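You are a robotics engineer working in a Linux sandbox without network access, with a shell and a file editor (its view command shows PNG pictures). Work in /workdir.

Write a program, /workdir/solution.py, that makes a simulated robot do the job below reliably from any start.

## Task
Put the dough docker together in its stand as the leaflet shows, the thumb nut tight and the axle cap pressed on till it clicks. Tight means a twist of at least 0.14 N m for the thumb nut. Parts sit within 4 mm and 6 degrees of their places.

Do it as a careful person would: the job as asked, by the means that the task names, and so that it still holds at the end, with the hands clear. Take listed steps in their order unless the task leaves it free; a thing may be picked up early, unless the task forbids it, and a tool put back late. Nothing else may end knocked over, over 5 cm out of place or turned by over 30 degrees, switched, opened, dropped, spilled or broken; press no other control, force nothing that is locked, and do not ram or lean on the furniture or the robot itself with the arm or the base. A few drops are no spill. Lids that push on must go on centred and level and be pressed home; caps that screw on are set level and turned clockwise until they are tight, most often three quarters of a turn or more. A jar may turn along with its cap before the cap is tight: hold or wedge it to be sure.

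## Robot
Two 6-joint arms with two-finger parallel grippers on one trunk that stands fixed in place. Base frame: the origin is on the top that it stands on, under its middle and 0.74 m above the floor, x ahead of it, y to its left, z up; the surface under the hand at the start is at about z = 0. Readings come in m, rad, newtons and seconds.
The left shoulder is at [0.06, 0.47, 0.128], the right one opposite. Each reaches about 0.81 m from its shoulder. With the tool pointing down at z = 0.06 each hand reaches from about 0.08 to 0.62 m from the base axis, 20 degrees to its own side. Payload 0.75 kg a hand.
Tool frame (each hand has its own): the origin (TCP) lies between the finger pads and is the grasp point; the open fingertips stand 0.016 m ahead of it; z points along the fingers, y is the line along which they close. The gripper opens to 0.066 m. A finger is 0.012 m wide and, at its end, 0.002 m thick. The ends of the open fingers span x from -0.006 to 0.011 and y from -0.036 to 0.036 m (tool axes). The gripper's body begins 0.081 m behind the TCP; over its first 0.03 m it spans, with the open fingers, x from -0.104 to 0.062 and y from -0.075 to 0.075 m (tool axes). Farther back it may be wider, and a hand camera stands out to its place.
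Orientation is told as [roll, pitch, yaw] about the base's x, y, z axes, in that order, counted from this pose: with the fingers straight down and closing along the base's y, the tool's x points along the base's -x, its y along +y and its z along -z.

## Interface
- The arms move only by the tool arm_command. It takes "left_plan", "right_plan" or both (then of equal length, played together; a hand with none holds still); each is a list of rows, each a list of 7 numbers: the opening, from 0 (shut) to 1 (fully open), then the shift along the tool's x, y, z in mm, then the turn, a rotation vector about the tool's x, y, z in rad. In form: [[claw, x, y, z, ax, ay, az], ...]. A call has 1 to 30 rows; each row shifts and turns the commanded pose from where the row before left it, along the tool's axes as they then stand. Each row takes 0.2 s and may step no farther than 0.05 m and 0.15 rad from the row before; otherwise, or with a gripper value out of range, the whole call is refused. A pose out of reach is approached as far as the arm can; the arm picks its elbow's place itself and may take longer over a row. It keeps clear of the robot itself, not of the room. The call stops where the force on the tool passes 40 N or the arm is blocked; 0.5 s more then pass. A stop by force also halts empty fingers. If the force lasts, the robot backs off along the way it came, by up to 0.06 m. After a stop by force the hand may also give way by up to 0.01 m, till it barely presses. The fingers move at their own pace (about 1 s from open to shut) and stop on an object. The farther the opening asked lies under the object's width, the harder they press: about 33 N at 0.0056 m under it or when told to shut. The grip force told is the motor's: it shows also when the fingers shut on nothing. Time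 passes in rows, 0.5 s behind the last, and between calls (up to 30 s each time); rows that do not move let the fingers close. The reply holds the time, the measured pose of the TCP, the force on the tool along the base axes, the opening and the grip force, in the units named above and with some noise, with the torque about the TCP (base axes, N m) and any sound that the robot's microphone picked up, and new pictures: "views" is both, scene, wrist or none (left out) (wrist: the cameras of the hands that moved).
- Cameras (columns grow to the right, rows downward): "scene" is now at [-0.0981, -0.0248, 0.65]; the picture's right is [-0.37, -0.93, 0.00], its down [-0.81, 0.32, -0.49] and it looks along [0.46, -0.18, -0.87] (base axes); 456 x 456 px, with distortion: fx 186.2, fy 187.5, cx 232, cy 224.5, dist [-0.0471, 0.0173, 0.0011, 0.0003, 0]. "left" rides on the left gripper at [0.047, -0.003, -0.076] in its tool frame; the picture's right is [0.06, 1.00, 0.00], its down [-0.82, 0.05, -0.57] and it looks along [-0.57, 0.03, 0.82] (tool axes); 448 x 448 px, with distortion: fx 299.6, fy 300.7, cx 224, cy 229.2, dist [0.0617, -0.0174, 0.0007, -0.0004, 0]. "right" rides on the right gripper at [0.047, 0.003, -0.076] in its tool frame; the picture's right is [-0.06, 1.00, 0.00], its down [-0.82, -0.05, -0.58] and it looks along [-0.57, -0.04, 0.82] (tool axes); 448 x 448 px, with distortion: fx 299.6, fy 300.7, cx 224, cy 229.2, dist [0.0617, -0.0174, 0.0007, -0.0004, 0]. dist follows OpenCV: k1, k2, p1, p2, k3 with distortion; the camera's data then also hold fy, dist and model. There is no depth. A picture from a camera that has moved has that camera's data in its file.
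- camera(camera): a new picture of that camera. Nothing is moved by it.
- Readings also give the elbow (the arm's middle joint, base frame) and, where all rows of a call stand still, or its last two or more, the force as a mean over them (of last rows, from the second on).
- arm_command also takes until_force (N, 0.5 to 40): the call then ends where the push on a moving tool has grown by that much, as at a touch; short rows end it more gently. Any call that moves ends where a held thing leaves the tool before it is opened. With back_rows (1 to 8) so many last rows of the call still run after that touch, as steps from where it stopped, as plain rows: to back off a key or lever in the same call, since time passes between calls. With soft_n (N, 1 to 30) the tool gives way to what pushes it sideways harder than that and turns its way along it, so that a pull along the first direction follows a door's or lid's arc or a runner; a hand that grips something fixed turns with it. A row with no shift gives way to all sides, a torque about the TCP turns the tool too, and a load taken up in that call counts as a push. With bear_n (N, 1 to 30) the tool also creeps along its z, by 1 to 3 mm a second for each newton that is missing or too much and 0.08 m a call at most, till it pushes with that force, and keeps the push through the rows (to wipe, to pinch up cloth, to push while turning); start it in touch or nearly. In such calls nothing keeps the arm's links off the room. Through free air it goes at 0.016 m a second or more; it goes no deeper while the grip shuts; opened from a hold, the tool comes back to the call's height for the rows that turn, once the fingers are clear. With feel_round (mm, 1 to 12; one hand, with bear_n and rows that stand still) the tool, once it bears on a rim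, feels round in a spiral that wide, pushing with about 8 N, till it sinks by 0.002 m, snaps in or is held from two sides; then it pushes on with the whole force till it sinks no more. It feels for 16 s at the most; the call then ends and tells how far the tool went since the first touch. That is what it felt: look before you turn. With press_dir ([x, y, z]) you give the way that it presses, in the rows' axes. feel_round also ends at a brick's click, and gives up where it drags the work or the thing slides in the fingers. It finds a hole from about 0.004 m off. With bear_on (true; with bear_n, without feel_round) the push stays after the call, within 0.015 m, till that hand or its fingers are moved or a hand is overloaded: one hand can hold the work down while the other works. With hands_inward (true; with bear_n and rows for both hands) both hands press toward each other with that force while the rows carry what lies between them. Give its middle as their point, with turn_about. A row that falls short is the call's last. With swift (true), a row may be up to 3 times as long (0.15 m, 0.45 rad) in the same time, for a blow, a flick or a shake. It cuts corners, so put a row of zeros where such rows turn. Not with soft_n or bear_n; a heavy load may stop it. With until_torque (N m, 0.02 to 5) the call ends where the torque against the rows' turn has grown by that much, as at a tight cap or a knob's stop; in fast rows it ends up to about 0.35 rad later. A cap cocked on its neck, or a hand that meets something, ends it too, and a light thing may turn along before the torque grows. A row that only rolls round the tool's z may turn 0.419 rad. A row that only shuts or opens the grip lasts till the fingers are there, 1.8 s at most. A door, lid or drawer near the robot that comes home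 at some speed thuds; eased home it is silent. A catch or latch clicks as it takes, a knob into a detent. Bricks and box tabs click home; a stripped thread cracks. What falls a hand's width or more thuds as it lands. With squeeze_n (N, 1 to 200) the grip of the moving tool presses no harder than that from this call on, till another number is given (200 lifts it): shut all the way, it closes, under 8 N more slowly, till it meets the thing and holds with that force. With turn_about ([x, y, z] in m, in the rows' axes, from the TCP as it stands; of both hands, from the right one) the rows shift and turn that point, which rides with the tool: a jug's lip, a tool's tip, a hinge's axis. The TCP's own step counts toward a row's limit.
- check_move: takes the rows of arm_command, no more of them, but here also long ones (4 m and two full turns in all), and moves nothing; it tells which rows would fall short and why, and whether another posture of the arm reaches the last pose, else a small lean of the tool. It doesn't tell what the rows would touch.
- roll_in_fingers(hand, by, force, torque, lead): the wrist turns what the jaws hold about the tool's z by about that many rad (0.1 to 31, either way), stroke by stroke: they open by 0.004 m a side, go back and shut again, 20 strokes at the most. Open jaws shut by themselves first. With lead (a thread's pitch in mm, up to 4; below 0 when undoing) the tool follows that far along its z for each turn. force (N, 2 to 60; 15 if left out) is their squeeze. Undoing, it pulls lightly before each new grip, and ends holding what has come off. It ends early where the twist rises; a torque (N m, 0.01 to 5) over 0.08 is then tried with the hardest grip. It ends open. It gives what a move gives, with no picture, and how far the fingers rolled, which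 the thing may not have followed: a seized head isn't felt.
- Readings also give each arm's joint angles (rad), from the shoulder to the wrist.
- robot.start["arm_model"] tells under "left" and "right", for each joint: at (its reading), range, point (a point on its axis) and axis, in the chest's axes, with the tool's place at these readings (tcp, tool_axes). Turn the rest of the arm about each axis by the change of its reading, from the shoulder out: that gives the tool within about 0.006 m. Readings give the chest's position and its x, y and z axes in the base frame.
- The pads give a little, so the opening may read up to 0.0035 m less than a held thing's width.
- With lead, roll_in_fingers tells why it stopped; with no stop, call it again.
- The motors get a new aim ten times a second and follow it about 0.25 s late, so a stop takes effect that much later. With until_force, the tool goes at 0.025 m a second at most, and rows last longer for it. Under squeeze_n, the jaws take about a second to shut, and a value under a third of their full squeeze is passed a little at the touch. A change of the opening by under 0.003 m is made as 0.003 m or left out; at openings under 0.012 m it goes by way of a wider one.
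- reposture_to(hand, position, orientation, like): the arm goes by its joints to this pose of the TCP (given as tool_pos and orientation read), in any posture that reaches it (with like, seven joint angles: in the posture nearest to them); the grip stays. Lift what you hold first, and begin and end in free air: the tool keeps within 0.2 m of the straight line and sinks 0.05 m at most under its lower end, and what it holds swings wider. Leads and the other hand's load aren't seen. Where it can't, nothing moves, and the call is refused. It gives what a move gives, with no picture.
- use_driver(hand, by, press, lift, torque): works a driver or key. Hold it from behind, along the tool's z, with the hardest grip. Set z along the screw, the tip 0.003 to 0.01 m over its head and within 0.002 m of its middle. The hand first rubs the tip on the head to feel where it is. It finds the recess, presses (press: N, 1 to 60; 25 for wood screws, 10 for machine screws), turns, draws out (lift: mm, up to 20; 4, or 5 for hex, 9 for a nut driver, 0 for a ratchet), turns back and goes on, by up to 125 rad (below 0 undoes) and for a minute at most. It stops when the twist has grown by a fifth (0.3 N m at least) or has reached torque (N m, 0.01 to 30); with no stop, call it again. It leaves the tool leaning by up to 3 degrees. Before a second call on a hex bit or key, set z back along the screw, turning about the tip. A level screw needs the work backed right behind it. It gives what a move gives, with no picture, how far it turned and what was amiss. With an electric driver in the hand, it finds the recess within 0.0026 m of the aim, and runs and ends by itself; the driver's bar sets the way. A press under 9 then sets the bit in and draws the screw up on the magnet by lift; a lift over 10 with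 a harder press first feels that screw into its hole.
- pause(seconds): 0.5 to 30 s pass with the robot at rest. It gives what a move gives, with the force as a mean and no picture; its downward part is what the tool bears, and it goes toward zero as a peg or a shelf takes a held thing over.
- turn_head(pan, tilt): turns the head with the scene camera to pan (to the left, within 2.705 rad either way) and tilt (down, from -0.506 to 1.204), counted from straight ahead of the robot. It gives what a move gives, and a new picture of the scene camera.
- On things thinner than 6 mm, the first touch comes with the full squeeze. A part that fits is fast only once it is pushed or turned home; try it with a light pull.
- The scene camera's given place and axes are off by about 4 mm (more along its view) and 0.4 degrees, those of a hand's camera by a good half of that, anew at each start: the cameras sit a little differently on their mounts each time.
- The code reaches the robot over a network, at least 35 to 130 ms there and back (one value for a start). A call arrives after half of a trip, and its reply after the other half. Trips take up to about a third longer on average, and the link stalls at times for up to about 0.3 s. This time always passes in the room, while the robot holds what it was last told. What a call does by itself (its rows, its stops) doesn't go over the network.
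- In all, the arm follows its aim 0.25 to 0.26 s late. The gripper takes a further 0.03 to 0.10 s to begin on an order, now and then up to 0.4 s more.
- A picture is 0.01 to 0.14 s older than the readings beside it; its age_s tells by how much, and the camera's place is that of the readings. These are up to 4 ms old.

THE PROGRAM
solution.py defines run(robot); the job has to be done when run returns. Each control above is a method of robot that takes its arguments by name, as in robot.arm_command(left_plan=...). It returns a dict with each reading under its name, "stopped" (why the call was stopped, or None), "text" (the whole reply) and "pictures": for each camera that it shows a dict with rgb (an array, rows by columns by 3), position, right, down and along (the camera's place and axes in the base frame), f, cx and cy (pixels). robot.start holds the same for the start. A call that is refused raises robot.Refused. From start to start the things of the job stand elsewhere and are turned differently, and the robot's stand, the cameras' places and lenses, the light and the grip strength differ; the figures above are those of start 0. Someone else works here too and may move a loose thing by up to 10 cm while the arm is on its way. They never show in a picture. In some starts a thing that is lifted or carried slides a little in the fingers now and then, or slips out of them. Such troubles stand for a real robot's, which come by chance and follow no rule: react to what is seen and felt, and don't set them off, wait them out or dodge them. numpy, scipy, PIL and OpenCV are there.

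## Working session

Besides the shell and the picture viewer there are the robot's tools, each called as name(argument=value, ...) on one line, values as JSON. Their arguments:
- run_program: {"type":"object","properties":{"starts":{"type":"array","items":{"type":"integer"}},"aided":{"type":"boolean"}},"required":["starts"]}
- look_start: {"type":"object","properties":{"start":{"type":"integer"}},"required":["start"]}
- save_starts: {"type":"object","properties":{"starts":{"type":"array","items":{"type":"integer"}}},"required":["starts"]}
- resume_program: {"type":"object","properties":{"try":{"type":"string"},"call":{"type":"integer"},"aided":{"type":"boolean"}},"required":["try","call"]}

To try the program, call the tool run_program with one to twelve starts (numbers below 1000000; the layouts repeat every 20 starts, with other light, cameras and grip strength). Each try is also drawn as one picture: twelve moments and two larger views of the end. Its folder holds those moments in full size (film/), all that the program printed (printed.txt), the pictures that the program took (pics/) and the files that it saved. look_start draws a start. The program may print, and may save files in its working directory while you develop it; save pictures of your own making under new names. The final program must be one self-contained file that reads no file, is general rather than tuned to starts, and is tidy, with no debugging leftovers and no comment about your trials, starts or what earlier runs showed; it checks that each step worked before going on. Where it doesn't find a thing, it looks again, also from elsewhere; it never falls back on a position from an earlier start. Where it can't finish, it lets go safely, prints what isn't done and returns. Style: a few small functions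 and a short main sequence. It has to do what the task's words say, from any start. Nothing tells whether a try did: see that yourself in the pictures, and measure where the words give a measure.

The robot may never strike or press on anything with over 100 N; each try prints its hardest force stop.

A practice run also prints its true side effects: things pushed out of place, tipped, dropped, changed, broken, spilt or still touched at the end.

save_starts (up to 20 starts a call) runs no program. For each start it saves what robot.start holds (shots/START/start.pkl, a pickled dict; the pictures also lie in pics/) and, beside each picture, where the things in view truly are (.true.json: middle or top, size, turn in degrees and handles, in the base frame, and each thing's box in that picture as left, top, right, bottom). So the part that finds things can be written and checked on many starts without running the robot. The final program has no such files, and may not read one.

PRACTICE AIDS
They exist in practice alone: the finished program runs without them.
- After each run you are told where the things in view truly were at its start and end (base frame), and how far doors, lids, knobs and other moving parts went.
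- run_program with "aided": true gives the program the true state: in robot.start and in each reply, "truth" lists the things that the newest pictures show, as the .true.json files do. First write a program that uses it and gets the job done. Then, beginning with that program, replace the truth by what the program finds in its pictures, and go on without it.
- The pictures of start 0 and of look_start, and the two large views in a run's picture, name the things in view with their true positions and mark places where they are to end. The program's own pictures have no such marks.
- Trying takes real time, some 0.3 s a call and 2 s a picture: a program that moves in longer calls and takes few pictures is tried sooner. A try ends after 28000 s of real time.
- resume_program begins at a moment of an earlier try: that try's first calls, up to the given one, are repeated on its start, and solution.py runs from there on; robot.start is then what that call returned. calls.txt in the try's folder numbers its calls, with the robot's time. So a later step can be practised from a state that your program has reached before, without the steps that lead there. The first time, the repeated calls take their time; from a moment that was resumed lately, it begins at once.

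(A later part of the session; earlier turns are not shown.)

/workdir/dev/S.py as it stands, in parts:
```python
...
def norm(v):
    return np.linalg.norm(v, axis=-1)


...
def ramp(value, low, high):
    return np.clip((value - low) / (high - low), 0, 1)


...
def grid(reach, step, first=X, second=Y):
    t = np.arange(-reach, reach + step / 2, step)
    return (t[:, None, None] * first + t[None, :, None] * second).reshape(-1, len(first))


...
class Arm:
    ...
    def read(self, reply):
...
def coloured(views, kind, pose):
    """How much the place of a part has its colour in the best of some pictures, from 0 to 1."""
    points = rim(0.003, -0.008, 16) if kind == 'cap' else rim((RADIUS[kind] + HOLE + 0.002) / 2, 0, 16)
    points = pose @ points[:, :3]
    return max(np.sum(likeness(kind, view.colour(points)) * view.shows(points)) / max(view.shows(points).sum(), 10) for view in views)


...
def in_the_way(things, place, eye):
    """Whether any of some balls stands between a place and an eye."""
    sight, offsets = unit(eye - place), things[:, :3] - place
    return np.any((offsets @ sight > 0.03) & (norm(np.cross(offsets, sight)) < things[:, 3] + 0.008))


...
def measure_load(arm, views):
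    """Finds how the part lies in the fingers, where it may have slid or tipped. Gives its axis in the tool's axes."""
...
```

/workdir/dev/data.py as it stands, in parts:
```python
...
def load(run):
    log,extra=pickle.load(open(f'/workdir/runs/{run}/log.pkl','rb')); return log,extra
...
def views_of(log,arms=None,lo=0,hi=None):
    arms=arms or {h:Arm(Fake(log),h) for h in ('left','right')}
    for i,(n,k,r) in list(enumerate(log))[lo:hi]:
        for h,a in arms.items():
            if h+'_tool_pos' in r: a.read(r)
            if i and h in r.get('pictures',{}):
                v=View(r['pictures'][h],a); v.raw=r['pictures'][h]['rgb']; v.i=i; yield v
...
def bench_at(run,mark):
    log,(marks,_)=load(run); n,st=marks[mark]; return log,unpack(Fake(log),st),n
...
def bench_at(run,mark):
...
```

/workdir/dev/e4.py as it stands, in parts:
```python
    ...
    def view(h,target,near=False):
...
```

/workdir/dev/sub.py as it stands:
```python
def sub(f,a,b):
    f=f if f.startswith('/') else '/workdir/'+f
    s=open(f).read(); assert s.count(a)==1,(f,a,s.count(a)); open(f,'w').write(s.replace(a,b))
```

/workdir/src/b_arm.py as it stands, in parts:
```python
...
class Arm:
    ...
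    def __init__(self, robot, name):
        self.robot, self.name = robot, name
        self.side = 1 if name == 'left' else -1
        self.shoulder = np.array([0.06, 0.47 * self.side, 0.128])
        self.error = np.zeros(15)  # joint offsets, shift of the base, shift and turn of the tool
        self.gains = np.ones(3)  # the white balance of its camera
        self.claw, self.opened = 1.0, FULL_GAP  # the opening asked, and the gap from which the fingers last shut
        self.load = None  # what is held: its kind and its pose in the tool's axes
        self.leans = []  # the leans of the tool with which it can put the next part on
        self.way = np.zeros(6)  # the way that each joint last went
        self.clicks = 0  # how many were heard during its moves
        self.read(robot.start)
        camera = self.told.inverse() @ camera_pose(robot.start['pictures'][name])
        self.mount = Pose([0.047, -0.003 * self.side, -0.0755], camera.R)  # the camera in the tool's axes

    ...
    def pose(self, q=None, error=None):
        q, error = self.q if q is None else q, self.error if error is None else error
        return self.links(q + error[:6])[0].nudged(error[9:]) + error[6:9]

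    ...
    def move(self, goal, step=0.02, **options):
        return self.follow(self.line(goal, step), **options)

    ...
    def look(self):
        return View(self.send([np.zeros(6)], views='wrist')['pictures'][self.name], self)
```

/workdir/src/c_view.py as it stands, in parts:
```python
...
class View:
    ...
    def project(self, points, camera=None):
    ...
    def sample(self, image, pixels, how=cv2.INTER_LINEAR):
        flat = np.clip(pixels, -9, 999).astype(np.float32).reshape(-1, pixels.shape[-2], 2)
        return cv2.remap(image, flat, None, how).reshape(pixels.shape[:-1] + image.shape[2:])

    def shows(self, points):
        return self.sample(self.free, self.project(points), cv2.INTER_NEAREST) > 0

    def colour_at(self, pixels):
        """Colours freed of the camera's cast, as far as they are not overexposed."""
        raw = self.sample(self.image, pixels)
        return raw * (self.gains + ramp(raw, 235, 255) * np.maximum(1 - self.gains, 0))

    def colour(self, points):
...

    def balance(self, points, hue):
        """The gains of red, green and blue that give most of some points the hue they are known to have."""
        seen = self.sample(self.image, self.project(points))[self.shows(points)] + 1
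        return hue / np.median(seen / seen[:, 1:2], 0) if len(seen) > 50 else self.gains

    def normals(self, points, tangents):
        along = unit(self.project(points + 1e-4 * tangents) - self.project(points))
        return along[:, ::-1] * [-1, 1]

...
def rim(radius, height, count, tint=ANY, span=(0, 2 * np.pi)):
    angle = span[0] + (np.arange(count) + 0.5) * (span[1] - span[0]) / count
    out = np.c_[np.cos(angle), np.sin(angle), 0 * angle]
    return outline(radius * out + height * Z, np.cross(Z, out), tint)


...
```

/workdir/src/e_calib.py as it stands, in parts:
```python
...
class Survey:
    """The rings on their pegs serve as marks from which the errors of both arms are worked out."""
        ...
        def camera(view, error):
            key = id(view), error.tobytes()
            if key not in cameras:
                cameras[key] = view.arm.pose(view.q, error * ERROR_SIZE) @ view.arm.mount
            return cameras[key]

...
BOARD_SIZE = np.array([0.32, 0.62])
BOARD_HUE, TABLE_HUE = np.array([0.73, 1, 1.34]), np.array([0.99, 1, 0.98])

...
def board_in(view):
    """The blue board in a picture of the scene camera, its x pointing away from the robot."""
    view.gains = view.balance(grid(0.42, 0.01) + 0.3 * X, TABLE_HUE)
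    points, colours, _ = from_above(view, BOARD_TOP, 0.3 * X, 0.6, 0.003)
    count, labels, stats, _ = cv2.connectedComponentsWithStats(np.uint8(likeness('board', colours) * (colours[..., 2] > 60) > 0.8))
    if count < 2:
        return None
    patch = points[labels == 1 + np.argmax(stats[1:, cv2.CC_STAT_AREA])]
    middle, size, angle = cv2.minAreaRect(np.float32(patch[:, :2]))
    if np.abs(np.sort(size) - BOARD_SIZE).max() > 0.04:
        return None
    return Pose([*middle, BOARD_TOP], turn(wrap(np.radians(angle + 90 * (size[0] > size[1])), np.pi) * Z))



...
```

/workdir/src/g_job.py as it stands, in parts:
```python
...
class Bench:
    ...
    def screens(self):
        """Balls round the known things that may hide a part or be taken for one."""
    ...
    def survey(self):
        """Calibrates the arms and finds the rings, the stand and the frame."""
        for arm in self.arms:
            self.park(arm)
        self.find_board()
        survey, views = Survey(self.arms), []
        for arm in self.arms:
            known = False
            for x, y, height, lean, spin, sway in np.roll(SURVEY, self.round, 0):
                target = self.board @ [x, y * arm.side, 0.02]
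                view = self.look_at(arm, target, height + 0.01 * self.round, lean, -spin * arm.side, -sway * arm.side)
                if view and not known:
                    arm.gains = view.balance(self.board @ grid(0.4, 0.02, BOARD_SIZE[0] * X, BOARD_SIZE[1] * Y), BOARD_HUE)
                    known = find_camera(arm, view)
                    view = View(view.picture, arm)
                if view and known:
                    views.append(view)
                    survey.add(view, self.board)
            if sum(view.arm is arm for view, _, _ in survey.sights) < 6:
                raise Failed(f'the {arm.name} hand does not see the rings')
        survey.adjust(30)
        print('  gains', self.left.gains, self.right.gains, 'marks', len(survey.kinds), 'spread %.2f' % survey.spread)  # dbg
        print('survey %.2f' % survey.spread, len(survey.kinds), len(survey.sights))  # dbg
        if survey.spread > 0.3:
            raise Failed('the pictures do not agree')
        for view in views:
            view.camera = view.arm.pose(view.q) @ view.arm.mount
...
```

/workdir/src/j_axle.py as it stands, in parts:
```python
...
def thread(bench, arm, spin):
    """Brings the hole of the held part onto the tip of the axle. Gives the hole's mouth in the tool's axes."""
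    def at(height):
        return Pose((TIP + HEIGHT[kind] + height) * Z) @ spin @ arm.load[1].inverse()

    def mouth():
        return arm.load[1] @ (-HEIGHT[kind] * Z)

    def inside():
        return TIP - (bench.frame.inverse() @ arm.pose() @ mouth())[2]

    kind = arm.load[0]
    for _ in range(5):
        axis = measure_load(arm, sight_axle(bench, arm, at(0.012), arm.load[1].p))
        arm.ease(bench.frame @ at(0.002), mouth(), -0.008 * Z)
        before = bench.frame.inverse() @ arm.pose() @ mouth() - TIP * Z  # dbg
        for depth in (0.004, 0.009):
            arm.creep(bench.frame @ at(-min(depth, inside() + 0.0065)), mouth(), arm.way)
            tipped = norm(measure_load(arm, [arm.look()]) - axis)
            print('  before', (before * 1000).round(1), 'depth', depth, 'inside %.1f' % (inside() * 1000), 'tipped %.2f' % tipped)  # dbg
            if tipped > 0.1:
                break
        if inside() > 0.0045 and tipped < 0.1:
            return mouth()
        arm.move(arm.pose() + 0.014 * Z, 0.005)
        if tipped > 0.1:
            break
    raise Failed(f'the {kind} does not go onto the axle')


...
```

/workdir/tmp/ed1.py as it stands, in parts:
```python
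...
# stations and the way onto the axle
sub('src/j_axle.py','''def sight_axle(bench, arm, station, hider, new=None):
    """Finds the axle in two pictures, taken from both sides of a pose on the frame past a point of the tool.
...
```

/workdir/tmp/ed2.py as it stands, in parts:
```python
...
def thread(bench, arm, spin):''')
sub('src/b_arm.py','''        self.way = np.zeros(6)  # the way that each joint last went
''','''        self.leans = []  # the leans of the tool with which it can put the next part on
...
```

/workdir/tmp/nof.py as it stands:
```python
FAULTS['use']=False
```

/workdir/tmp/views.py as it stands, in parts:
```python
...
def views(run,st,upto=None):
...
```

View /workdir/tmp/o.png

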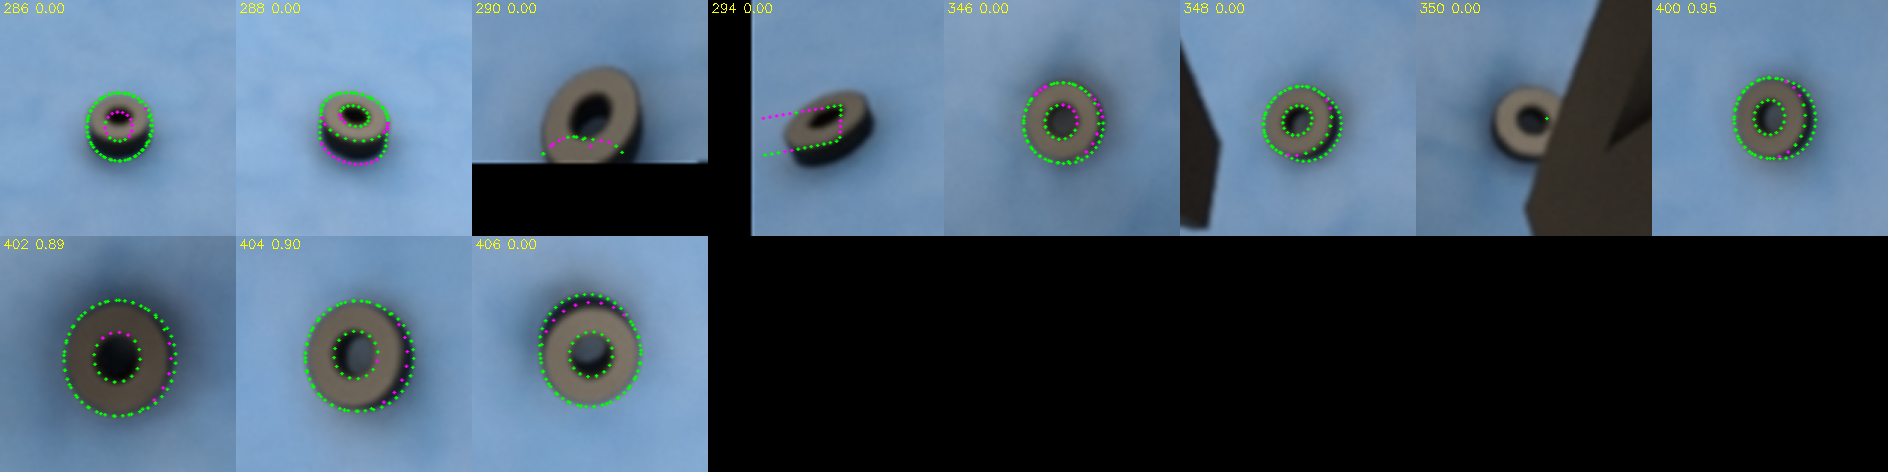

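```bash
cd /workdir && python3 - <<'E'
import sys; sys.path.insert(0,'dev')
from sub import sub
sub('src/c_view.py','''        """Colours freed of the camera's cast, as far as they are not overexposed."""
        raw = self.sample(self.image, pixels)
        return raw * (self.gains + ramp(raw, 235, 255) * np.maximum(1 - self.gains, 0))
''','''        """Colours as a standard camera would show them. What is overexposed is not dimmed more than green is."""
        raw = self.sample(self.image, pixels)
        return raw * (self.gains + ramp(raw, 235, 255) * np.maximum(self.gains[1] - self.gains, 0))
''')
sub('src/c_view.py','''    def balance(self, points, hue):
        """The gains of red, green and blue that give most of some points the hue they are known to have."""
        seen = self.sample(self.image, self.project(points))[self.shows(points)] + 1
        return hue / np.median(seen / seen[:, 1:2], 0) if len(seen) > 50 else self.gains
''','''
def balance(views, points, colour):
    """The gains of red, green and blue that give most of some points the colour they are known to have."""
    seen = np.vstack([view.sample(view.image, view.project(points))[view.shows(points)] for view in views]) + 1
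    return colour / np.median(seen / seen[:, 1:2], 0) / np.median(seen[:, 1])
''')
sub('src/b_arm.py','the white balance of its camera','what evens out the cast and the exposure of its camera')
sub('src/e_calib.py','BOARD_HUE, TABLE_HUE = np.array([0.73, 1, 1.34]), np.array([0.99, 1, 0.98])','BOARD_COLOUR, TABLE_COLOUR = np.array([74, 102, 137]), np.array([132, 133, 130])')
sub('src/e_calib.py','view.balance(grid(0.42, 0.01) + 0.3 * X, TABLE_HUE)','balance([view], grid(0.42, 0.01) + 0.3 * X, TABLE_COLOUR)')
sub('src/g_job.py','''                    arm.gains = view.balance(self.board @ grid(0.4, 0.02, BOARD_SIZE[0] * X, BOARD_SIZE[1] * Y), BOARD_HUE)
''','')
sub('src/g_job.py','''                    views.append(view)
''','''                    views.append(view)
                    arm.gains = view.gains = balance([own for own in views if own.arm is arm], blue, BOARD_COLOUR)
''')
sub('src/g_job.py','''        survey, views = Survey(self.arms), []
''','''        survey, views = Survey(self.arms), []
        blue = self.board @ grid(0.4, 0.02, BOARD_SIZE[0] * X, BOARD_SIZE[1] * Y)
''')
sub('src/j_axle.py','''            tipped = norm(measure_load(arm, [arm.look()]) - axis)
''','''            tilt = norm(measure_load(arm, [arm.look()]) - axis)
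            tipped = tilt > 0.1 + 60 * max(inside() - 0.007, 0)  # an axle that fills the hole blurs the measure
''')
sub('src/j_axle.py',"'tipped %.2f' % tipped)","'tipped %.2f' % tilt)")
sub('src/j_axle.py','''            if tipped > 0.1:
                break
        if inside() > 0.0045 and tipped < 0.1:
            return mouth()
        arm.move(arm.pose() + 0.014 * Z, 0.005)
        if tipped > 0.1:
''','''            if tipped:
                break
        if inside() > 0.0045 and not tipped:
            return mouth()
        arm.move(arm.pose() + 0.014 * Z, 0.005)
        if tipped:
''')
E
dev/mk.sh dev/log.py dev/full.py tmp/nof.py; python3 tmp/w3.py; cat > tmp/w5.py <<'E'
import sys; sys.path.insert(0,'/workdir/dev')
from data import *
K={'end disc':'disc','spacer':'spacer','pin wheel':'wheel','thumb nut':'nut','axle cap':'cap'}
for run in sorted(r[5:] for r in glob.glob('runs/043_*')+glob.glob('runs/031_*')):
    log,b,n=bench_at(run,'find_parts'); ms=load(run)[1][0]; arms={'left':b.left,'right':b.right}
    V=list(views_of(log,arms,0,ms['find_parts'][0]+1)); blue=b.board@grid(.4,.02,BOARD_SIZE[0]*X,BOARD_SIZE[1]*Y)
    G={a:balance([v for v in V if v.arm is a and v.i<=ms['survey'][0]],blue,BOARD_COLOUR) for a in b.arms}
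    out=[]
    for kind in ('spacer','wheel','disc','nut','cap'):
        r=[]
        for mode in (0,1):
            for v in V: v.gains=G[v.arm] if mode else np.ones(3)
            c=[coloured([v],kind,p) for k,p in b.loose if k==kind for v in V if norm(v.camera.p-p.p)<.33 and v.shows(p@rim(.015,0,8)[:,:3]).all() and not in_the_way(b.screens(),p.p,v.camera.p)]
            r.append('%.2f'%np.percentile(c,15) if c else ' -  ')
        out.append(kind[:3]+' '+'>'.join(r))
    print(run[4:],G[b.left].round(2),G[b.right].round(2),*out)
    del log,V
E
python3 tmp/w5.py
```

```text
1967 solution.py
227 227 [0.0135 0.014  0.0136] [[0.1332 0.1524 0.1964 0.2316 0.267 ]
 [0.1703 0.1796 0.1937 0.2015 0.2092]]
start141 [0.92 0.92 0.92] [0.97 0.97 0.97] spa 0.55>0.56 whe 1.00>1.00 dis 1.00>1.00 nut 0.90>0.90 cap 1.00>1.00
start143 [1.12 1.1  1.09] [1.01 0.98 0.91] spa 1.00>1.00 whe 1.00>1.00 dis 1.00>1.00 nut 0.96>1.00 cap 1.00>1.00
start146 [1.08 1.09 1.04] [1.11 1.11 1.06] spa 1.00>1.00 whe 1.00>1.00 dis 1.00>1.00 nut 0.98>1.00 cap 1.00>1.00
start147 [0.86 0.85 0.85] [0.97 1.   1.05] spa 1.00>1.00 whe 1.00>1.00 dis 0.97>0.80 nut 0.79>0.67 cap 0.99>0.99
start149 [1.01 1.02 1.  ] [0.89 0.89 0.89] spa 0.95>1.00 whe 1.00>1.00 dis 1.00>1.00 nut 0.49>0.48 cap 1.00>1.00
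start153 [0.92 0.98 1.02] [1.07 1.18 1.28] spa 1.00>1.00 whe 1.00>1.00 dis 1.00>1.00 nut 0.99>0.93 cap 1.00>1.00
start1019 [1.06 1.1  1.15] [0.95 1.01 1.07] spa 1.00>1.00 whe 1.00>1.00 dis 1.00>1.00 nut 0.69>0.60 cap 1.00>1.00
start1029 [1.01 1.   1.01] [1.2  1.14 1.13] spa 1.00>1.00 whe 1.00>1.00 dis 1.00>1.00 nut 0.78>0.78 cap 1.00>1.00
start1034 [0.99 0.94 0.89] [0.94 0.9  0.87] spa 0.95>1.00 whe 1.00>1.00 dis 1.00>1.00 nut 0.99>0.99 cap 0.96>0.99
start1070 [1.1  1.06 1.04] [1.04 1.01 0.99] spa 1.00>1.00 whe 1.00>1.00 dis 1.00>1.00 nut 0.72>0.76 cap 0.86>0.93
start1073 [0.87 0.93 0.94] [0.85 0.93 1.01] spa 0.99>1.00 whe 1.00>1.00 dis 1.00>0.65 nut 0.40>0.22 cap 1.00>0.99
start1108 [1.1  1.11 1.13] [1.06 1.04 1.07] spa 1.00>1.00 whe 1.00>1.00 dis 1.00>1.00 nut 1.00>1.00 cap 1.00>1.00
start1111 [0.89 0.86 0.87] [0.63 0.69 0.76] spa 0.26>1.00 whe 1.00>1.00 dis 0.00>0.00 nut 0.90>0.87 cap 0.87>0.83
start1148 [0.99 1.09 1.21] [0.85 0.93 1.02] spa 0.98>1.00 whe 1.00>1.00 dis 1.00>1.00 nut 1.00>1.00 cap 1.00>0.99
start1196 [0.71 0.71 0.69] [0.84 0.85 0.84] spa 0.77>1.00 whe 1.00>1.00 dis 0.69>0.68 nut 0.97>0.97 cap 0.98>0.96
start160 [0.97 0.99 0.99] [0.74 1.   1.15] spa 0.35>1.00 whe 1.00>1.00 dis 1.00>1.00 nut 0.00>0.91 cap 1.00>1.00
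```

```bash
cd /workdir && ls && wc -l src/*.py && cat src/c_view.py && cat tmp/w5.py
```

```text
dev
final_v1.py
pics
runs
shots
solution.py
src
src_ctx3
src_ctx4
src_ctx5
src_ctx6
src_ctx7
src_ctx8
src_ctx9
start0
tmp
   97 src/a_base.py
  186 src/b_arm.py
  200 src/c_view.py
  307 src/d_parts.py
  121 src/e_calib.py
   74 src/f_room.py
  232 src/g_job.py
  127 src/h_frame.py
  181 src/i_hands.py
  294 src/j_axle.py
   59 src/k_main.py
 1878 total

# ---------------------------------------------------------------- pictures

FINGER = np.array([[-18.9, 4.7, -30], [-1.5, -0.2, 16.5], [8.4, 0.1, 17.4], [14.4, 15.8, -15]]) / 1000


def camera_pose(picture):
    axes = np.array([picture['right'], picture['down'], picture['along']]).T
    return Pose(picture['position'], Rotation.from_matrix(axes).as_matrix())


def finger_corners(gap, side):
    """The outline of a finger as the hand's camera sees it, in the tool's axes."""
    return (FINGER + gap / 2 * Y) * [1, side, 1]


class View:
    """A picture with its camera; `free` marks what the fingers do not hide."""

    def __init__(self, picture, arm=None):
        self.lens = np.array([[picture['f'], 0, picture['cx']], [0, picture['fy'], picture['cy']], [0, 0, 1]])
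        self.dist = np.array(picture['dist'], float)
        self.image = cv2.GaussianBlur(np.asarray(picture['rgb'], np.float32), (0, 0), 0.8)
        self.across, self.down = (cv2.Sobel(self.image, -1, i, 1 - i, ksize=1) / 2 for i in (1, 0))
        self.free = np.pad(np.ones(np.array(self.image.shape[:2]) - 6, np.uint8), 3)
        self.picture, self.arm, self.camera = picture, arm, camera_pose(picture)
        self.gains = arm.gains if arm else np.ones(3)
        if arm:
            self.q, self.gap, self.tool = arm.q, arm.gap, arm.pose()
            self.camera = self.tool @ arm.mount
            for side in (1, -1):
                back, near, far, root = self.tool @ finger_corners(self.gap, side)
                line = self.project(np.vstack([between(1.6 * back - 0.6 * near, near, 8), between(far, 1.9 * root - 0.9 * far, 8)]))
                edge = 225 + 700 * side
                outline = [np.round(np.vstack([line, [[edge, line[-1, 1]], [edge, 900], [line[0, 0], 900]]])).astype(np.int32)]
                cv2.polylines(cv2.fillPoly(self.free, outline, 0), outline, True, 0, 5)

    def in_hand(self):
        """The same picture, with its camera placed in the tool's axes."""
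        view = copy(self)
        view.camera = self.arm.mount
        return view

    def without(self, things):
        """The same picture, with what some balls cover marked as hidden."""
        view, depths = copy(self), (things[:, :3] - self.camera.p) @ self.camera.R[:, 2]
        view.free = self.free.copy()
        for pixel, radius, depth in zip(self.project(things[:, :3]), things[:, 3], depths):
            if depth > 0.05 and np.abs(pixel).max() < 999:
                cv2.circle(view.free, (round(pixel[0]), round(pixel[1])), round(self.lens[0, 0] * radius / depth), 0, -1)
        return view

    def project(self, points, camera=None):
        camera = camera or self.camera
        local = (points - camera.p) @ camera.R
        x, y = (local[..., i] / np.maximum(local[..., 2], 1e-3) for i in (0, 1))
        k1, k2, p1, p2, k3 = self.dist
        r2 = np.minimum(x * x + y * y, 3)
        gain = 1 + r2 * (k1 + r2 * (k2 + r2 * k3))
        bent = np.stack([x * gain + 2 * p1 * x * y + p2 * (r2 + 2 * x * x), y * gain + 2 * p2 * x * y + p1 * (r2 + 2 * y * y)], -1)
        return bent * np.diag(self.lens)[:2] + self.lens[:2, 2]

    def sample(self, image, pixels, how=cv2.INTER_LINEAR):
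        flat = np.clip(pixels, -9, 999).astype(np.float32).reshape(-1, pixels.shape[-2], 2)
        return cv2.remap(image, flat, None, how).reshape(pixels.shape[:-1] + image.shape[2:])

    def shows(self, points):
        return self.sample(self.free, self.project(points), cv2.INTER_NEAREST) > 0

    def colour_at(self, pixels):
        """Colours as a standard camera would show them. What is overexposed is not dimmed more than green is."""
        raw = self.sample(self.image, pixels)
        return raw * (self.gains + ramp(raw, 235, 255) * np.maximum(self.gains[1] - self.gains, 0))

    def colour(self, points):
        return self.colour_at(self.project(points))


def balance(views, points, colour):
    """The gains of red, green and blue that give most of some points the colour they are known to have."""
    seen = np.vstack([view.sample(view.image, view.project(points))[view.shows(points)] for view in views]) + 1
    return colour / np.median(seen / seen[:, 1:2], 0) / np.median(seen[:, 1])

    def normals(self, points, tangents):
        along = unit(self.project(points + 1e-4 * tangents) - self.project(points))
        return along[:, ::-1] * [-1, 1]

    def contrast(self, pixels, normals, tint, how=cv2.INTER_LINEAR):
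        """How fast the colour changes across a line: toward the tint, or any way if that is zero."""
        slope = self.sample(self.across, pixels, how) * normals[..., :1] + self.sample(self.down, pixels, how) * normals[..., 1:]
        return np.where(tint.any(-1), (slope * tint).sum(-1), norm(slope))

    def glare(self, pixels, normals):
        """The way in which an overexposed white spreads across a line: 1 toward its right-hand side, -1 or 0."""
        before, after = ramp(self.sample(self.image, np.array([pixels - 3 * normals, pixels + 3 * normals])).min(-1), 235, 250)
        return before - after

    def edges(self, pixels, normals, tint, reach):
        """Offset and strength of the best edge within reach of each pixel."""
        steps = np.arange(-reach - 0.5, reach + 0.6, 0.5)
        power = self.contrast(pixels[:, None] + steps[:, None] * normals[:, None], normals[:, None], tint[:, None], cv2.INTER_CUBIC)
        peak = (power[:, 1:-1] >= power[:, :-2]) & (power[:, 1:-1] > power[:, 2:])
        rows, best = np.arange(len(pixels)), np.argmax(peak * power[:, 1:-1] / (1 + (steps[1:-1] / reach) ** 2), 1)
        before, top, after = (power[rows, best + i] for i in range(3))
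        fine = np.clip(0.25 * (before - after) / np.minimum(before - 2 * top + after, -1e-6), -0.5, 0.5)
        return steps[best + 1] + fine, top * peak[rows, best]


# ---------------------------------------------------------------- fitting outlines
# A shape is a function of the eye's place in the thing's own axes. It gives rows of nine numbers:
# a point of the outline, its direction, and the change of colour toward its right-hand side.

ANY, DARKER = np.zeros(3), -np.ones(3) / 3


def outline(points, tangents, tint=ANY):
    return np.hstack(np.broadcast_arrays(points, tangents, tint))


def edge(a, b, count, tint=ANY):
    return outline(between(a, b, count), unit(np.subtract(b, a)), tint)


def rim(radius, height, count, tint=ANY, span=(0, 2 * np.pi)):
    angle = span[0] + (np.arange(count) + 0.5) * (span[1] - span[0]) / count
    out = np.c_[np.cos(angle), np.sin(angle), 0 * angle]
    return outline(radius * out + height * Z, np.cross(Z, out), tint)


def rod(a, b, radius, eye, count, tint=ANY):
    """The two flanks of a cylinder."""
    a, b = np.array(a, float), np.array(b, float)
    out = radius * unit(np.cross(b - a, eye - a))
    return np.vstack([edge(a + out, b + out, count, tint), edge(b - out, a - out, count, tint)])


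def silhouette(points, eye, count, tint):
    """The outline of the convex body that some points span."""
    local = (points - eye) @ swing(Z, unit(points.mean(0) - eye))
    flat = local[:, :2] / local[:, 2:]
    hull = cv2.convexHull(np.float32(flat), clockwise=True, returnPoints=False).ravel()
    hull = np.r_[hull, hull[0]]
    length = np.r_[0, np.cumsum(norm(np.diff(flat[hull], axis=0)))]
    place = np.interp((np.arange(count) + 0.5) / count * length[-1], length, np.arange(len(hull)))
    first, second = points[hull[place.astype(int)]], points[hull[place.astype(int) + 1]]
    return outline(first + (place % 1)[:, None] * (second - first), unit(second - first), tint)


def visible_outline(view, shape, pose):
    rows = shape(pose.inverse() @ view.camera.p)
    rows = rows[view.shows(pose @ rows[:, :3])] if len(rows) else rows
    return rows[:, :3], rows[:, 3:6], rows[:, 6:]


def on_edges(views, shape, pose, shifts):
    """For each shift of a pose, how well the outline lies on the edges of the pictures, from 0 to 1."""
    score = np.zeros(len(shifts))
    for view in views:
        rows = shape(pose.inverse() @ view.camera.p)
        points = pose @ rows[:, :3]
        power = view.contrast(view.project(points + shifts[:, None]), view.normals(points, rows[:, 3:6] @ pose.R.T), rows[:, 6:])
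        score += np.where(view.shows(points + shifts[:, None]), np.tanh(power / 8), 0.15).mean(1)
    return score / len(views)


def search(views, shape, pose, shifts):
    return pose + shifts[np.argmax(on_edges(views, shape, pose, shifts))]


def fit(views, shape, pose, doubt, reaches=(4, 3, 2, 1.5), start=np.zeros(6)):
    """Refines a pose, within the doubt about its own six ways to move. A seventh unknown is how far glare spreads.

    Gives the pose with the share and the number of outline points that then lie on an edge.
    """
    doubt, change = np.r_[doubt, 0], np.r_[start, 0]
    for reach in reaches:
        now, effects, offsets, weights = pose.nudged(change * doubt), [np.zeros((0, 7))], [[]], [[]]
        for view in views:
            points, tangents, tint = visible_outline(view, shape, now)
            if len(points):
                pixels, normals = view.project(now @ points), view.normals(now @ points, tangents @ now.R.T)
                glare = 0.3 * view.glare(pixels, normals)
                offset, power = view.edges(pixels + change[6] * glare[:, None] * normals, normals, tint, reach)
                moved = np.array([view.project(pose.nudged((change + step) * doubt) @ points) for step in 0.01 * np.eye(6, 7)])
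                effects.append(np.c_[100 * ((moved - pixels) * normals).sum(-1).T, glare])
                offsets.append(offset)
                weights.append(np.clip((power - 1.5) / 6, 0, 1))
        effect, offset, weight, step = np.vstack(effects), np.concatenate(offsets), np.concatenate(weights), np.zeros(7)
        for scale in reach / np.array([1, 2, 3, 3]):
            trust = weight / (1 + ((offset - effect @ step) / scale) ** 2) ** 2
            step = np.linalg.solve(effect.T @ (effect * trust[:, None]) + np.eye(7), effect.T @ (trust * offset) - change)
        change += step
    good = (np.abs(offset - effect @ step) < 0.8) & (weight > 0.15)
    return pose.nudged(change * doubt), good.sum() / max(len(good), 1), good.sum()


def refit(views, shape, pose, doubt, reaches=(5, 3, 2, 1.5), tries=12):
    """The best of several fits that begin at different poses within the doubt."""
    starts = np.random.default_rng(0).normal(size=(tries, 6)) * np.linspace(0, 1, tries)[:, None]
    return max((fit(views, shape, pose, doubt, reaches, start) for start in starts), key=lambda result: result[1])
import sys; sys.path.insert(0,'/workdir/dev')
from data import *
K={'end disc':'disc','spacer':'spacer','pin wheel':'wheel','thumb nut':'nut','axle cap':'cap'}
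for run in sorted(r[5:] for r in glob.glob('runs/043_*')+glob.glob('runs/031_*')):
    log,b,n=bench_at(run,'find_parts'); ms=load(run)[1][0]; arms={'left':b.left,'right':b.right}
    V=list(views_of(log,arms,0,ms['find_parts'][0]+1)); blue=b.board@grid(.4,.02,BOARD_SIZE[0]*X,BOARD_SIZE[1]*Y)
    G={a:balance([v for v in V if v.arm is a and v.i<=ms['survey'][0]],blue,BOARD_COLOUR) for a in b.arms}
    out=[]
    for kind in ('spacer','wheel','disc','nut','cap'):
        r=[]
        for mode in (0,1):
            for v in V: v.gains=G[v.arm] if mode else np.ones(3)
            c=[coloured([v],kind,p) for k,p in b.loose if k==kind for v in V if norm(v.camera.p-p.p)<.33 and v.shows(p@rim(.015,0,8)[:,:3]).all() and not in_the_way(b.screens(),p.p,v.camera.p)]
            r.append('%.2f'%np.percentile(c,15) if c else ' -  ')
        out.append(kind[:3]+' '+'>'.join(r))
    print(run[4:],G[b.left].round(2),G[b.right].round(2),*out)
    del log,V
```

```bash
cd /workdir && grep -n "def likeness" -A45 src/*.py | head -90; cat dev/final.sh; cat dev/mk.sh
```

```text
src/d_parts.py:10:def likeness(kind, colours):
src/d_parts.py-11-    """How much these colours look like a kind of thing, from 0 to 1."""
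src/d_parts.py-12-    r, g, b = np.moveaxis(colours, -1, 0)
src/d_parts.py-13-    total = r + g + b + 15
src/d_parts.py-14-    red, yellow, blue = (r - g) / total, (g - b) / total, (b - r) / total
src/d_parts.py-15-    if kind == 'board':
src/d_parts.py-16-        return ramp(blue, 0.08, 0.16)
src/d_parts.py-17-    if kind == 'disc':
src/d_parts.py-18-        return ramp(red, 0.07, 0.14) * ramp(yellow, 0.05, 0.11)
src/d_parts.py-19-    if kind == 'nut':
src/d_parts.py-20-        return ramp(red, 0.2, 0.14) * ramp(yellow, 0.06, 0.12)
src/d_parts.py-21-    if kind == 'cap':
src/d_parts.py-22-        return ramp(red, 0.15, 0.28) * ramp(yellow, 0.12, 0.07)
src/d_parts.py-23-    return ramp(np.abs(blue), 0.18, 0.1) * (ramp(total, 350, 250) if kind == 'spacer' else ramp(total, 250, 480))
src/d_parts.py-24-
src/d_parts.py-25-
src/d_parts.py-26-def from_above(view, height, middle, reach, step=0.002):
src/d_parts.py-27-    """The points of a level square, their colours in a picture and which of them it shows."""
src/d_parts.py-28-    points = grid(reach, step) + [*middle[:2], height]
src/d_parts.py-29-    points = points.reshape(-1, round(len(points) ** 0.5), 3)
src/d_parts.py-30-    return points, view.colour(points), view.shows(points)
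src/d_parts.py-31-
src/d_parts.py-32-
src/d_parts.py-33-def spots(view, kind, height, middle, reach):
src/d_parts.py-34-    """Places where a patch of this kind's colour and size stands out, the clearest first."""
src/d_parts.py-35-    points, colours, shown = from_above(view, height, middle, reach + 0.04)
src/d_parts.py-36-    like, distance = likeness(kind, colours) * shown, norm(grid(0.04, 0.002)).reshape(41, 41)
src/d_parts.py-37-    outer = (PIN_REACH if kind == 'wheel' else RADIUS[kind]) + 0.003
src/d_parts.py-38-
src/d_parts.py-39-    def mean(low, high):
src/d_parts.py-40-        kernel = np.float32((distance >= low) & (distance <= high))
src/d_parts.py-41-        part = cv2.filter2D(np.float32(shown), -1, kernel / kernel.sum())
src/d_parts.py-42-        return cv2.filter2D(like, -1, kernel / kernel.sum()) / np.maximum(part, 0.6)
src/d_parts.py-43-
src/d_parts.py-44-    score = mean(0 if kind == 'cap' else HOLE + 0.001, RADIUS[kind]) - mean(outer, outer + 0.007)
src/d_parts.py-45-    peaks = (score > 0.35) & (score == cv2.dilate(score, np.ones((13, 13)))) & shown
src/d_parts.py-46-    peaks &= np.abs(points - middle)[..., :2].max(-1) < reach
src/d_parts.py-47-    return points[peaks][np.argsort(-score[peaks])]
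src/d_parts.py-48-
src/d_parts.py-49-
src/d_parts.py-50-def ring(kind):
src/d_parts.py-51-    """The shape of a ring, with the origin in the middle of its top."""
src/d_parts.py-52-    tint = ANY if kind == 'spacer' else -X
src/d_parts.py-53-    return lambda eye: np.vstack([rim(RADIUS[kind], 0, 40, tint), rim(HOLE, 0, 20, [0.8, 0.4, 0])])
src/d_parts.py-54-
src/d_parts.py-55-
#!/bin/bash
cd /workdir; cat src/*.py | grep -v '# dbg$' > solution.py; python3 dev/names.py solution.py; wc -l solution.py
#!/bin/bash
# mk.sh [extra files]: builds solution.py and dev/S.py
cd /workdir; cat src/*.py > dev/S.py; cat src/*.py "$@" > solution.py; python3 -c "import ast;ast.parse(open('solution.py').read())" && wc -l solution.py
```

```bash
cd /workdir && python3 - <<'E'
s=open('src/c_view.py').read()
i=s.index("\n\ndef balance("); j=s.index("\n    def normals(")
fn=s[i:j]
s=s[:i]+s[j:]
k=s.index("\n\n# ---------------------------------------------------------------- fitting outlines")
s=s[:k]+fn+s[k:]
open('src/c_view.py','w').write(s)
E
sed -n 58,105p src/c_view.py; dev/mk.sh dev/log.py dev/full.py tmp/nof.py; grep -n "balance\|gains" src/*.py; grep -n "def coloured" -A16 src/d_parts.py; grep -n "likeness\|coloured" src/*.py
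```

```text
        r2 = np.minimum(x * x + y * y, 3)
        gain = 1 + r2 * (k1 + r2 * (k2 + r2 * k3))
        bent = np.stack([x * gain + 2 * p1 * x * y + p2 * (r2 + 2 * x * x), y * gain + 2 * p2 * x * y + p1 * (r2 + 2 * y * y)], -1)
        return bent * np.diag(self.lens)[:2] + self.lens[:2, 2]

    def sample(self, image, pixels, how=cv2.INTER_LINEAR):
        flat = np.clip(pixels, -9, 999).astype(np.float32).reshape(-1, pixels.shape[-2], 2)
        return cv2.remap(image, flat, None, how).reshape(pixels.shape[:-1] + image.shape[2:])

    def shows(self, points):
        return self.sample(self.free, self.project(points), cv2.INTER_NEAREST) > 0

    def colour_at(self, pixels):
        """Colours as a standard camera would show them. What is overexposed is not dimmed more than green is."""
        raw = self.sample(self.image, pixels)
        return raw * (self.gains + ramp(raw, 235, 255) * np.maximum(self.gains[1] - self.gains, 0))

    def colour(self, points):
        return self.colour_at(self.project(points))

    def normals(self, points, tangents):
        along = unit(self.project(points + 1e-4 * tangents) - self.project(points))
        return along[:, ::-1] * [-1, 1]

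    def contrast(self, pixels, normals, tint, how=cv2.INTER_LINEAR):
        """How fast the colour changes across a line: toward the tint, or any way if that is zero."""
        slope = self.sample(self.across, pixels, how) * normals[..., :1] + self.sample(self.down, pixels, how) * normals[..., 1:]
        return np.where(tint.any(-1), (slope * tint).sum(-1), norm(slope))

    def glare(self, pixels, normals):
        """The way in which an overexposed white spreads across a line: 1 toward its right-hand side, -1 or 0."""
        before, after = ramp(self.sample(self.image, np.array([pixels - 3 * normals, pixels + 3 * normals])).min(-1), 235, 250)
        return before - after

    def edges(self, pixels, normals, tint, reach):
        """Offset and strength of the best edge within reach of each pixel."""
        steps = np.arange(-reach - 0.5, reach + 0.6, 0.5)
        power = self.contrast(pixels[:, None] + steps[:, None] * normals[:, None], normals[:, None], tint[:, None], cv2.INTER_CUBIC)
        peak = (power[:, 1:-1] >= power[:, :-2]) & (power[:, 1:-1] > power[:, 2:])
        rows, best = np.arange(len(pixels)), np.argmax(peak * power[:, 1:-1] / (1 + (steps[1:-1] / reach) ** 2), 1)
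        before, top, after = (power[rows, best + i] for i in range(3))
        fine = np.clip(0.25 * (before - after) / np.minimum(before - 2 * top + after, -1e-6), -0.5, 0.5)
        return steps[best + 1] + fine, top * peak[rows, best]


def balance(views, points, colour):
    """The gains of red, green and blue that give most of some points the colour they are known to have."""
    seen = np.vstack([view.sample(view.image, view.project(points))[view.shows(points)] for view in views]) + 1
1967 solution.py
src/b_arm.py:22:        self.gains = np.ones(3)  # what evens out the cast and the exposure of its camera
src/c_view.py:27:        self.gains = arm.gains if arm else np.ones(3)
src/c_view.py:73:        return raw * (self.gains + ramp(raw, 235, 255) * np.maximum(self.gains[1] - self.gains, 0))
src/c_view.py:103:def balance(views, points, colour):
src/c_view.py:104:    """The gains of red, green and blue that give most of some points the colour they are known to have."""
src/e_calib.py:94:    view.gains = balance([view], grid(0.42, 0.01) + 0.3 * X, TABLE_COLOUR)
src/g_job.py:162:                    arm.gains = view.gains = balance([own for own in views if own.arm is arm], blue, BOARD_COLOUR)
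src/g_job.py:167:        print('  gains', self.left.gains, self.right.gains, 'marks', len(survey.kinds), 'spread %.2f' % survey.spread)  # dbg
118:def coloured(views, kind, pose):
119-    """How much the place of a part has its colour in the best of some pictures, from 0 to 1."""
120-    points = rim(0.003, -0.008, 16) if kind == 'cap' else rim((RADIUS[kind] + HOLE + 0.002) / 2, 0, 16)
121-    points = pose @ points[:, :3]
122-    return max(np.sum(likeness(kind, view.colour(points)) * view.shows(points)) / max(view.shows(points).sum(), 10) for view in views)
123-
124-
125-def with_pins(views, pose):
126-    """The pose of a wheel, turned so that its x lies along a pin."""
127-    angles, total = (np.arange(120) + 0.5) * np.pi / 60, 0
128-    points = pose @ np.array([rim(radius, -0.005, 120)[:, :3] for radius in (0.022, 0.0235, 0.025)])
129-    for view in views:
130-        white, shown = view.colour(points)[..., 0], view.shows(points)
131-        total += np.sum((white - white.mean()) * shown * np.exp(10j * angles)) / norm(view.camera.p - pose.p) ** 4
132-    return pose.nudged([0, 0, 0, 0, 0, np.angle(total) / 10])
133-
134-
src/d_parts.py:10:def likeness(kind, colours):
src/d_parts.py:36:    like, distance = likeness(kind, colours) * shown, norm(grid(0.04, 0.002)).reshape(41, 41)
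src/d_parts.py:118:def coloured(views, kind, pose):
src/d_parts.py:122:    return max(np.sum(likeness(kind, view.colour(points)) * view.shows(points)) / max(view.shows(points).sum(), 10) for view in views)
src/d_parts.py:145:            score = score + weight * likeness(kind, view.colour_at(pixels)).mean(1)
src/d_parts.py:165:    return with_pins(views, pose) if kind == 'wheel' else pose, min(share, count / (40 * len(views))) * (coloured(views, kind, pose) > 0.5)
src/d_parts.py:271:    mask = cv2.morphologyEx(np.uint8(likeness(kind, colours) * shown > 0.5), cv2.MORPH_OPEN, np.ones((5, 5)))
src/e_calib.py:96:    count, labels, stats, _ = cv2.connectedComponentsWithStats(np.uint8(likeness('board', colours) * (colours[..., 2] > 60) > 0.8))
src/g_job.py:209:        print(' locate', kind, (near * 1000).round(), desc(pose), 'share %.2f colour %.2f' % (share, coloured(views, kind, pose)), len(views))  # dbg
src/h_frame.py:34:    red = np.sum(likeness('cap', view.colour(along)) * view.shows(along)) / max(view.shows(along).sum(), 4)
src/i_hands.py:114:    print(' pick', kind, arm.name, 'lean %.2f' % np.arccos(-way[1].R[:, 2] @ pose.R[:, 2] * .9999), 'seen %.2f colour %.2f' % (share, coloured([view], kind, seen)), ((seen.p - pose.p) * 1000).round(1))  # dbg
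src/i_hands.py:115:    if share + 0.3 * coloured([view], kind, seen) < 0.55 or norm(seen.p - pose.p) > 0.003:
src/j_axle.py:44:            tip, clear = capped if coloured(views, 'cap', Pose(capped[0] + 0.007 * Z)) > 0.5 else (tip, clear)
src/j_axle.py:156:    under = coloured(views, bench.stack[-1], bench.frame @ Pose(stack_top(bench.stack) * Z)) if bench.stack else 0
src/j_axle.py:157:    print('  on axle', kind, (off * 1000).round(1), 'share %.2f colour %.2f under %.2f' % (share, coloured(views, kind, pose), under))  # dbg
src/j_axle.py:159:        return 0 if coloured(views, kind, pose) > 0.5 > under else None
src/j_axle.py:160:    return off[2] if share + 0.5 * coloured(views, kind, pose) > (0.88 if kind == 'nut' else 0.7) else None
```

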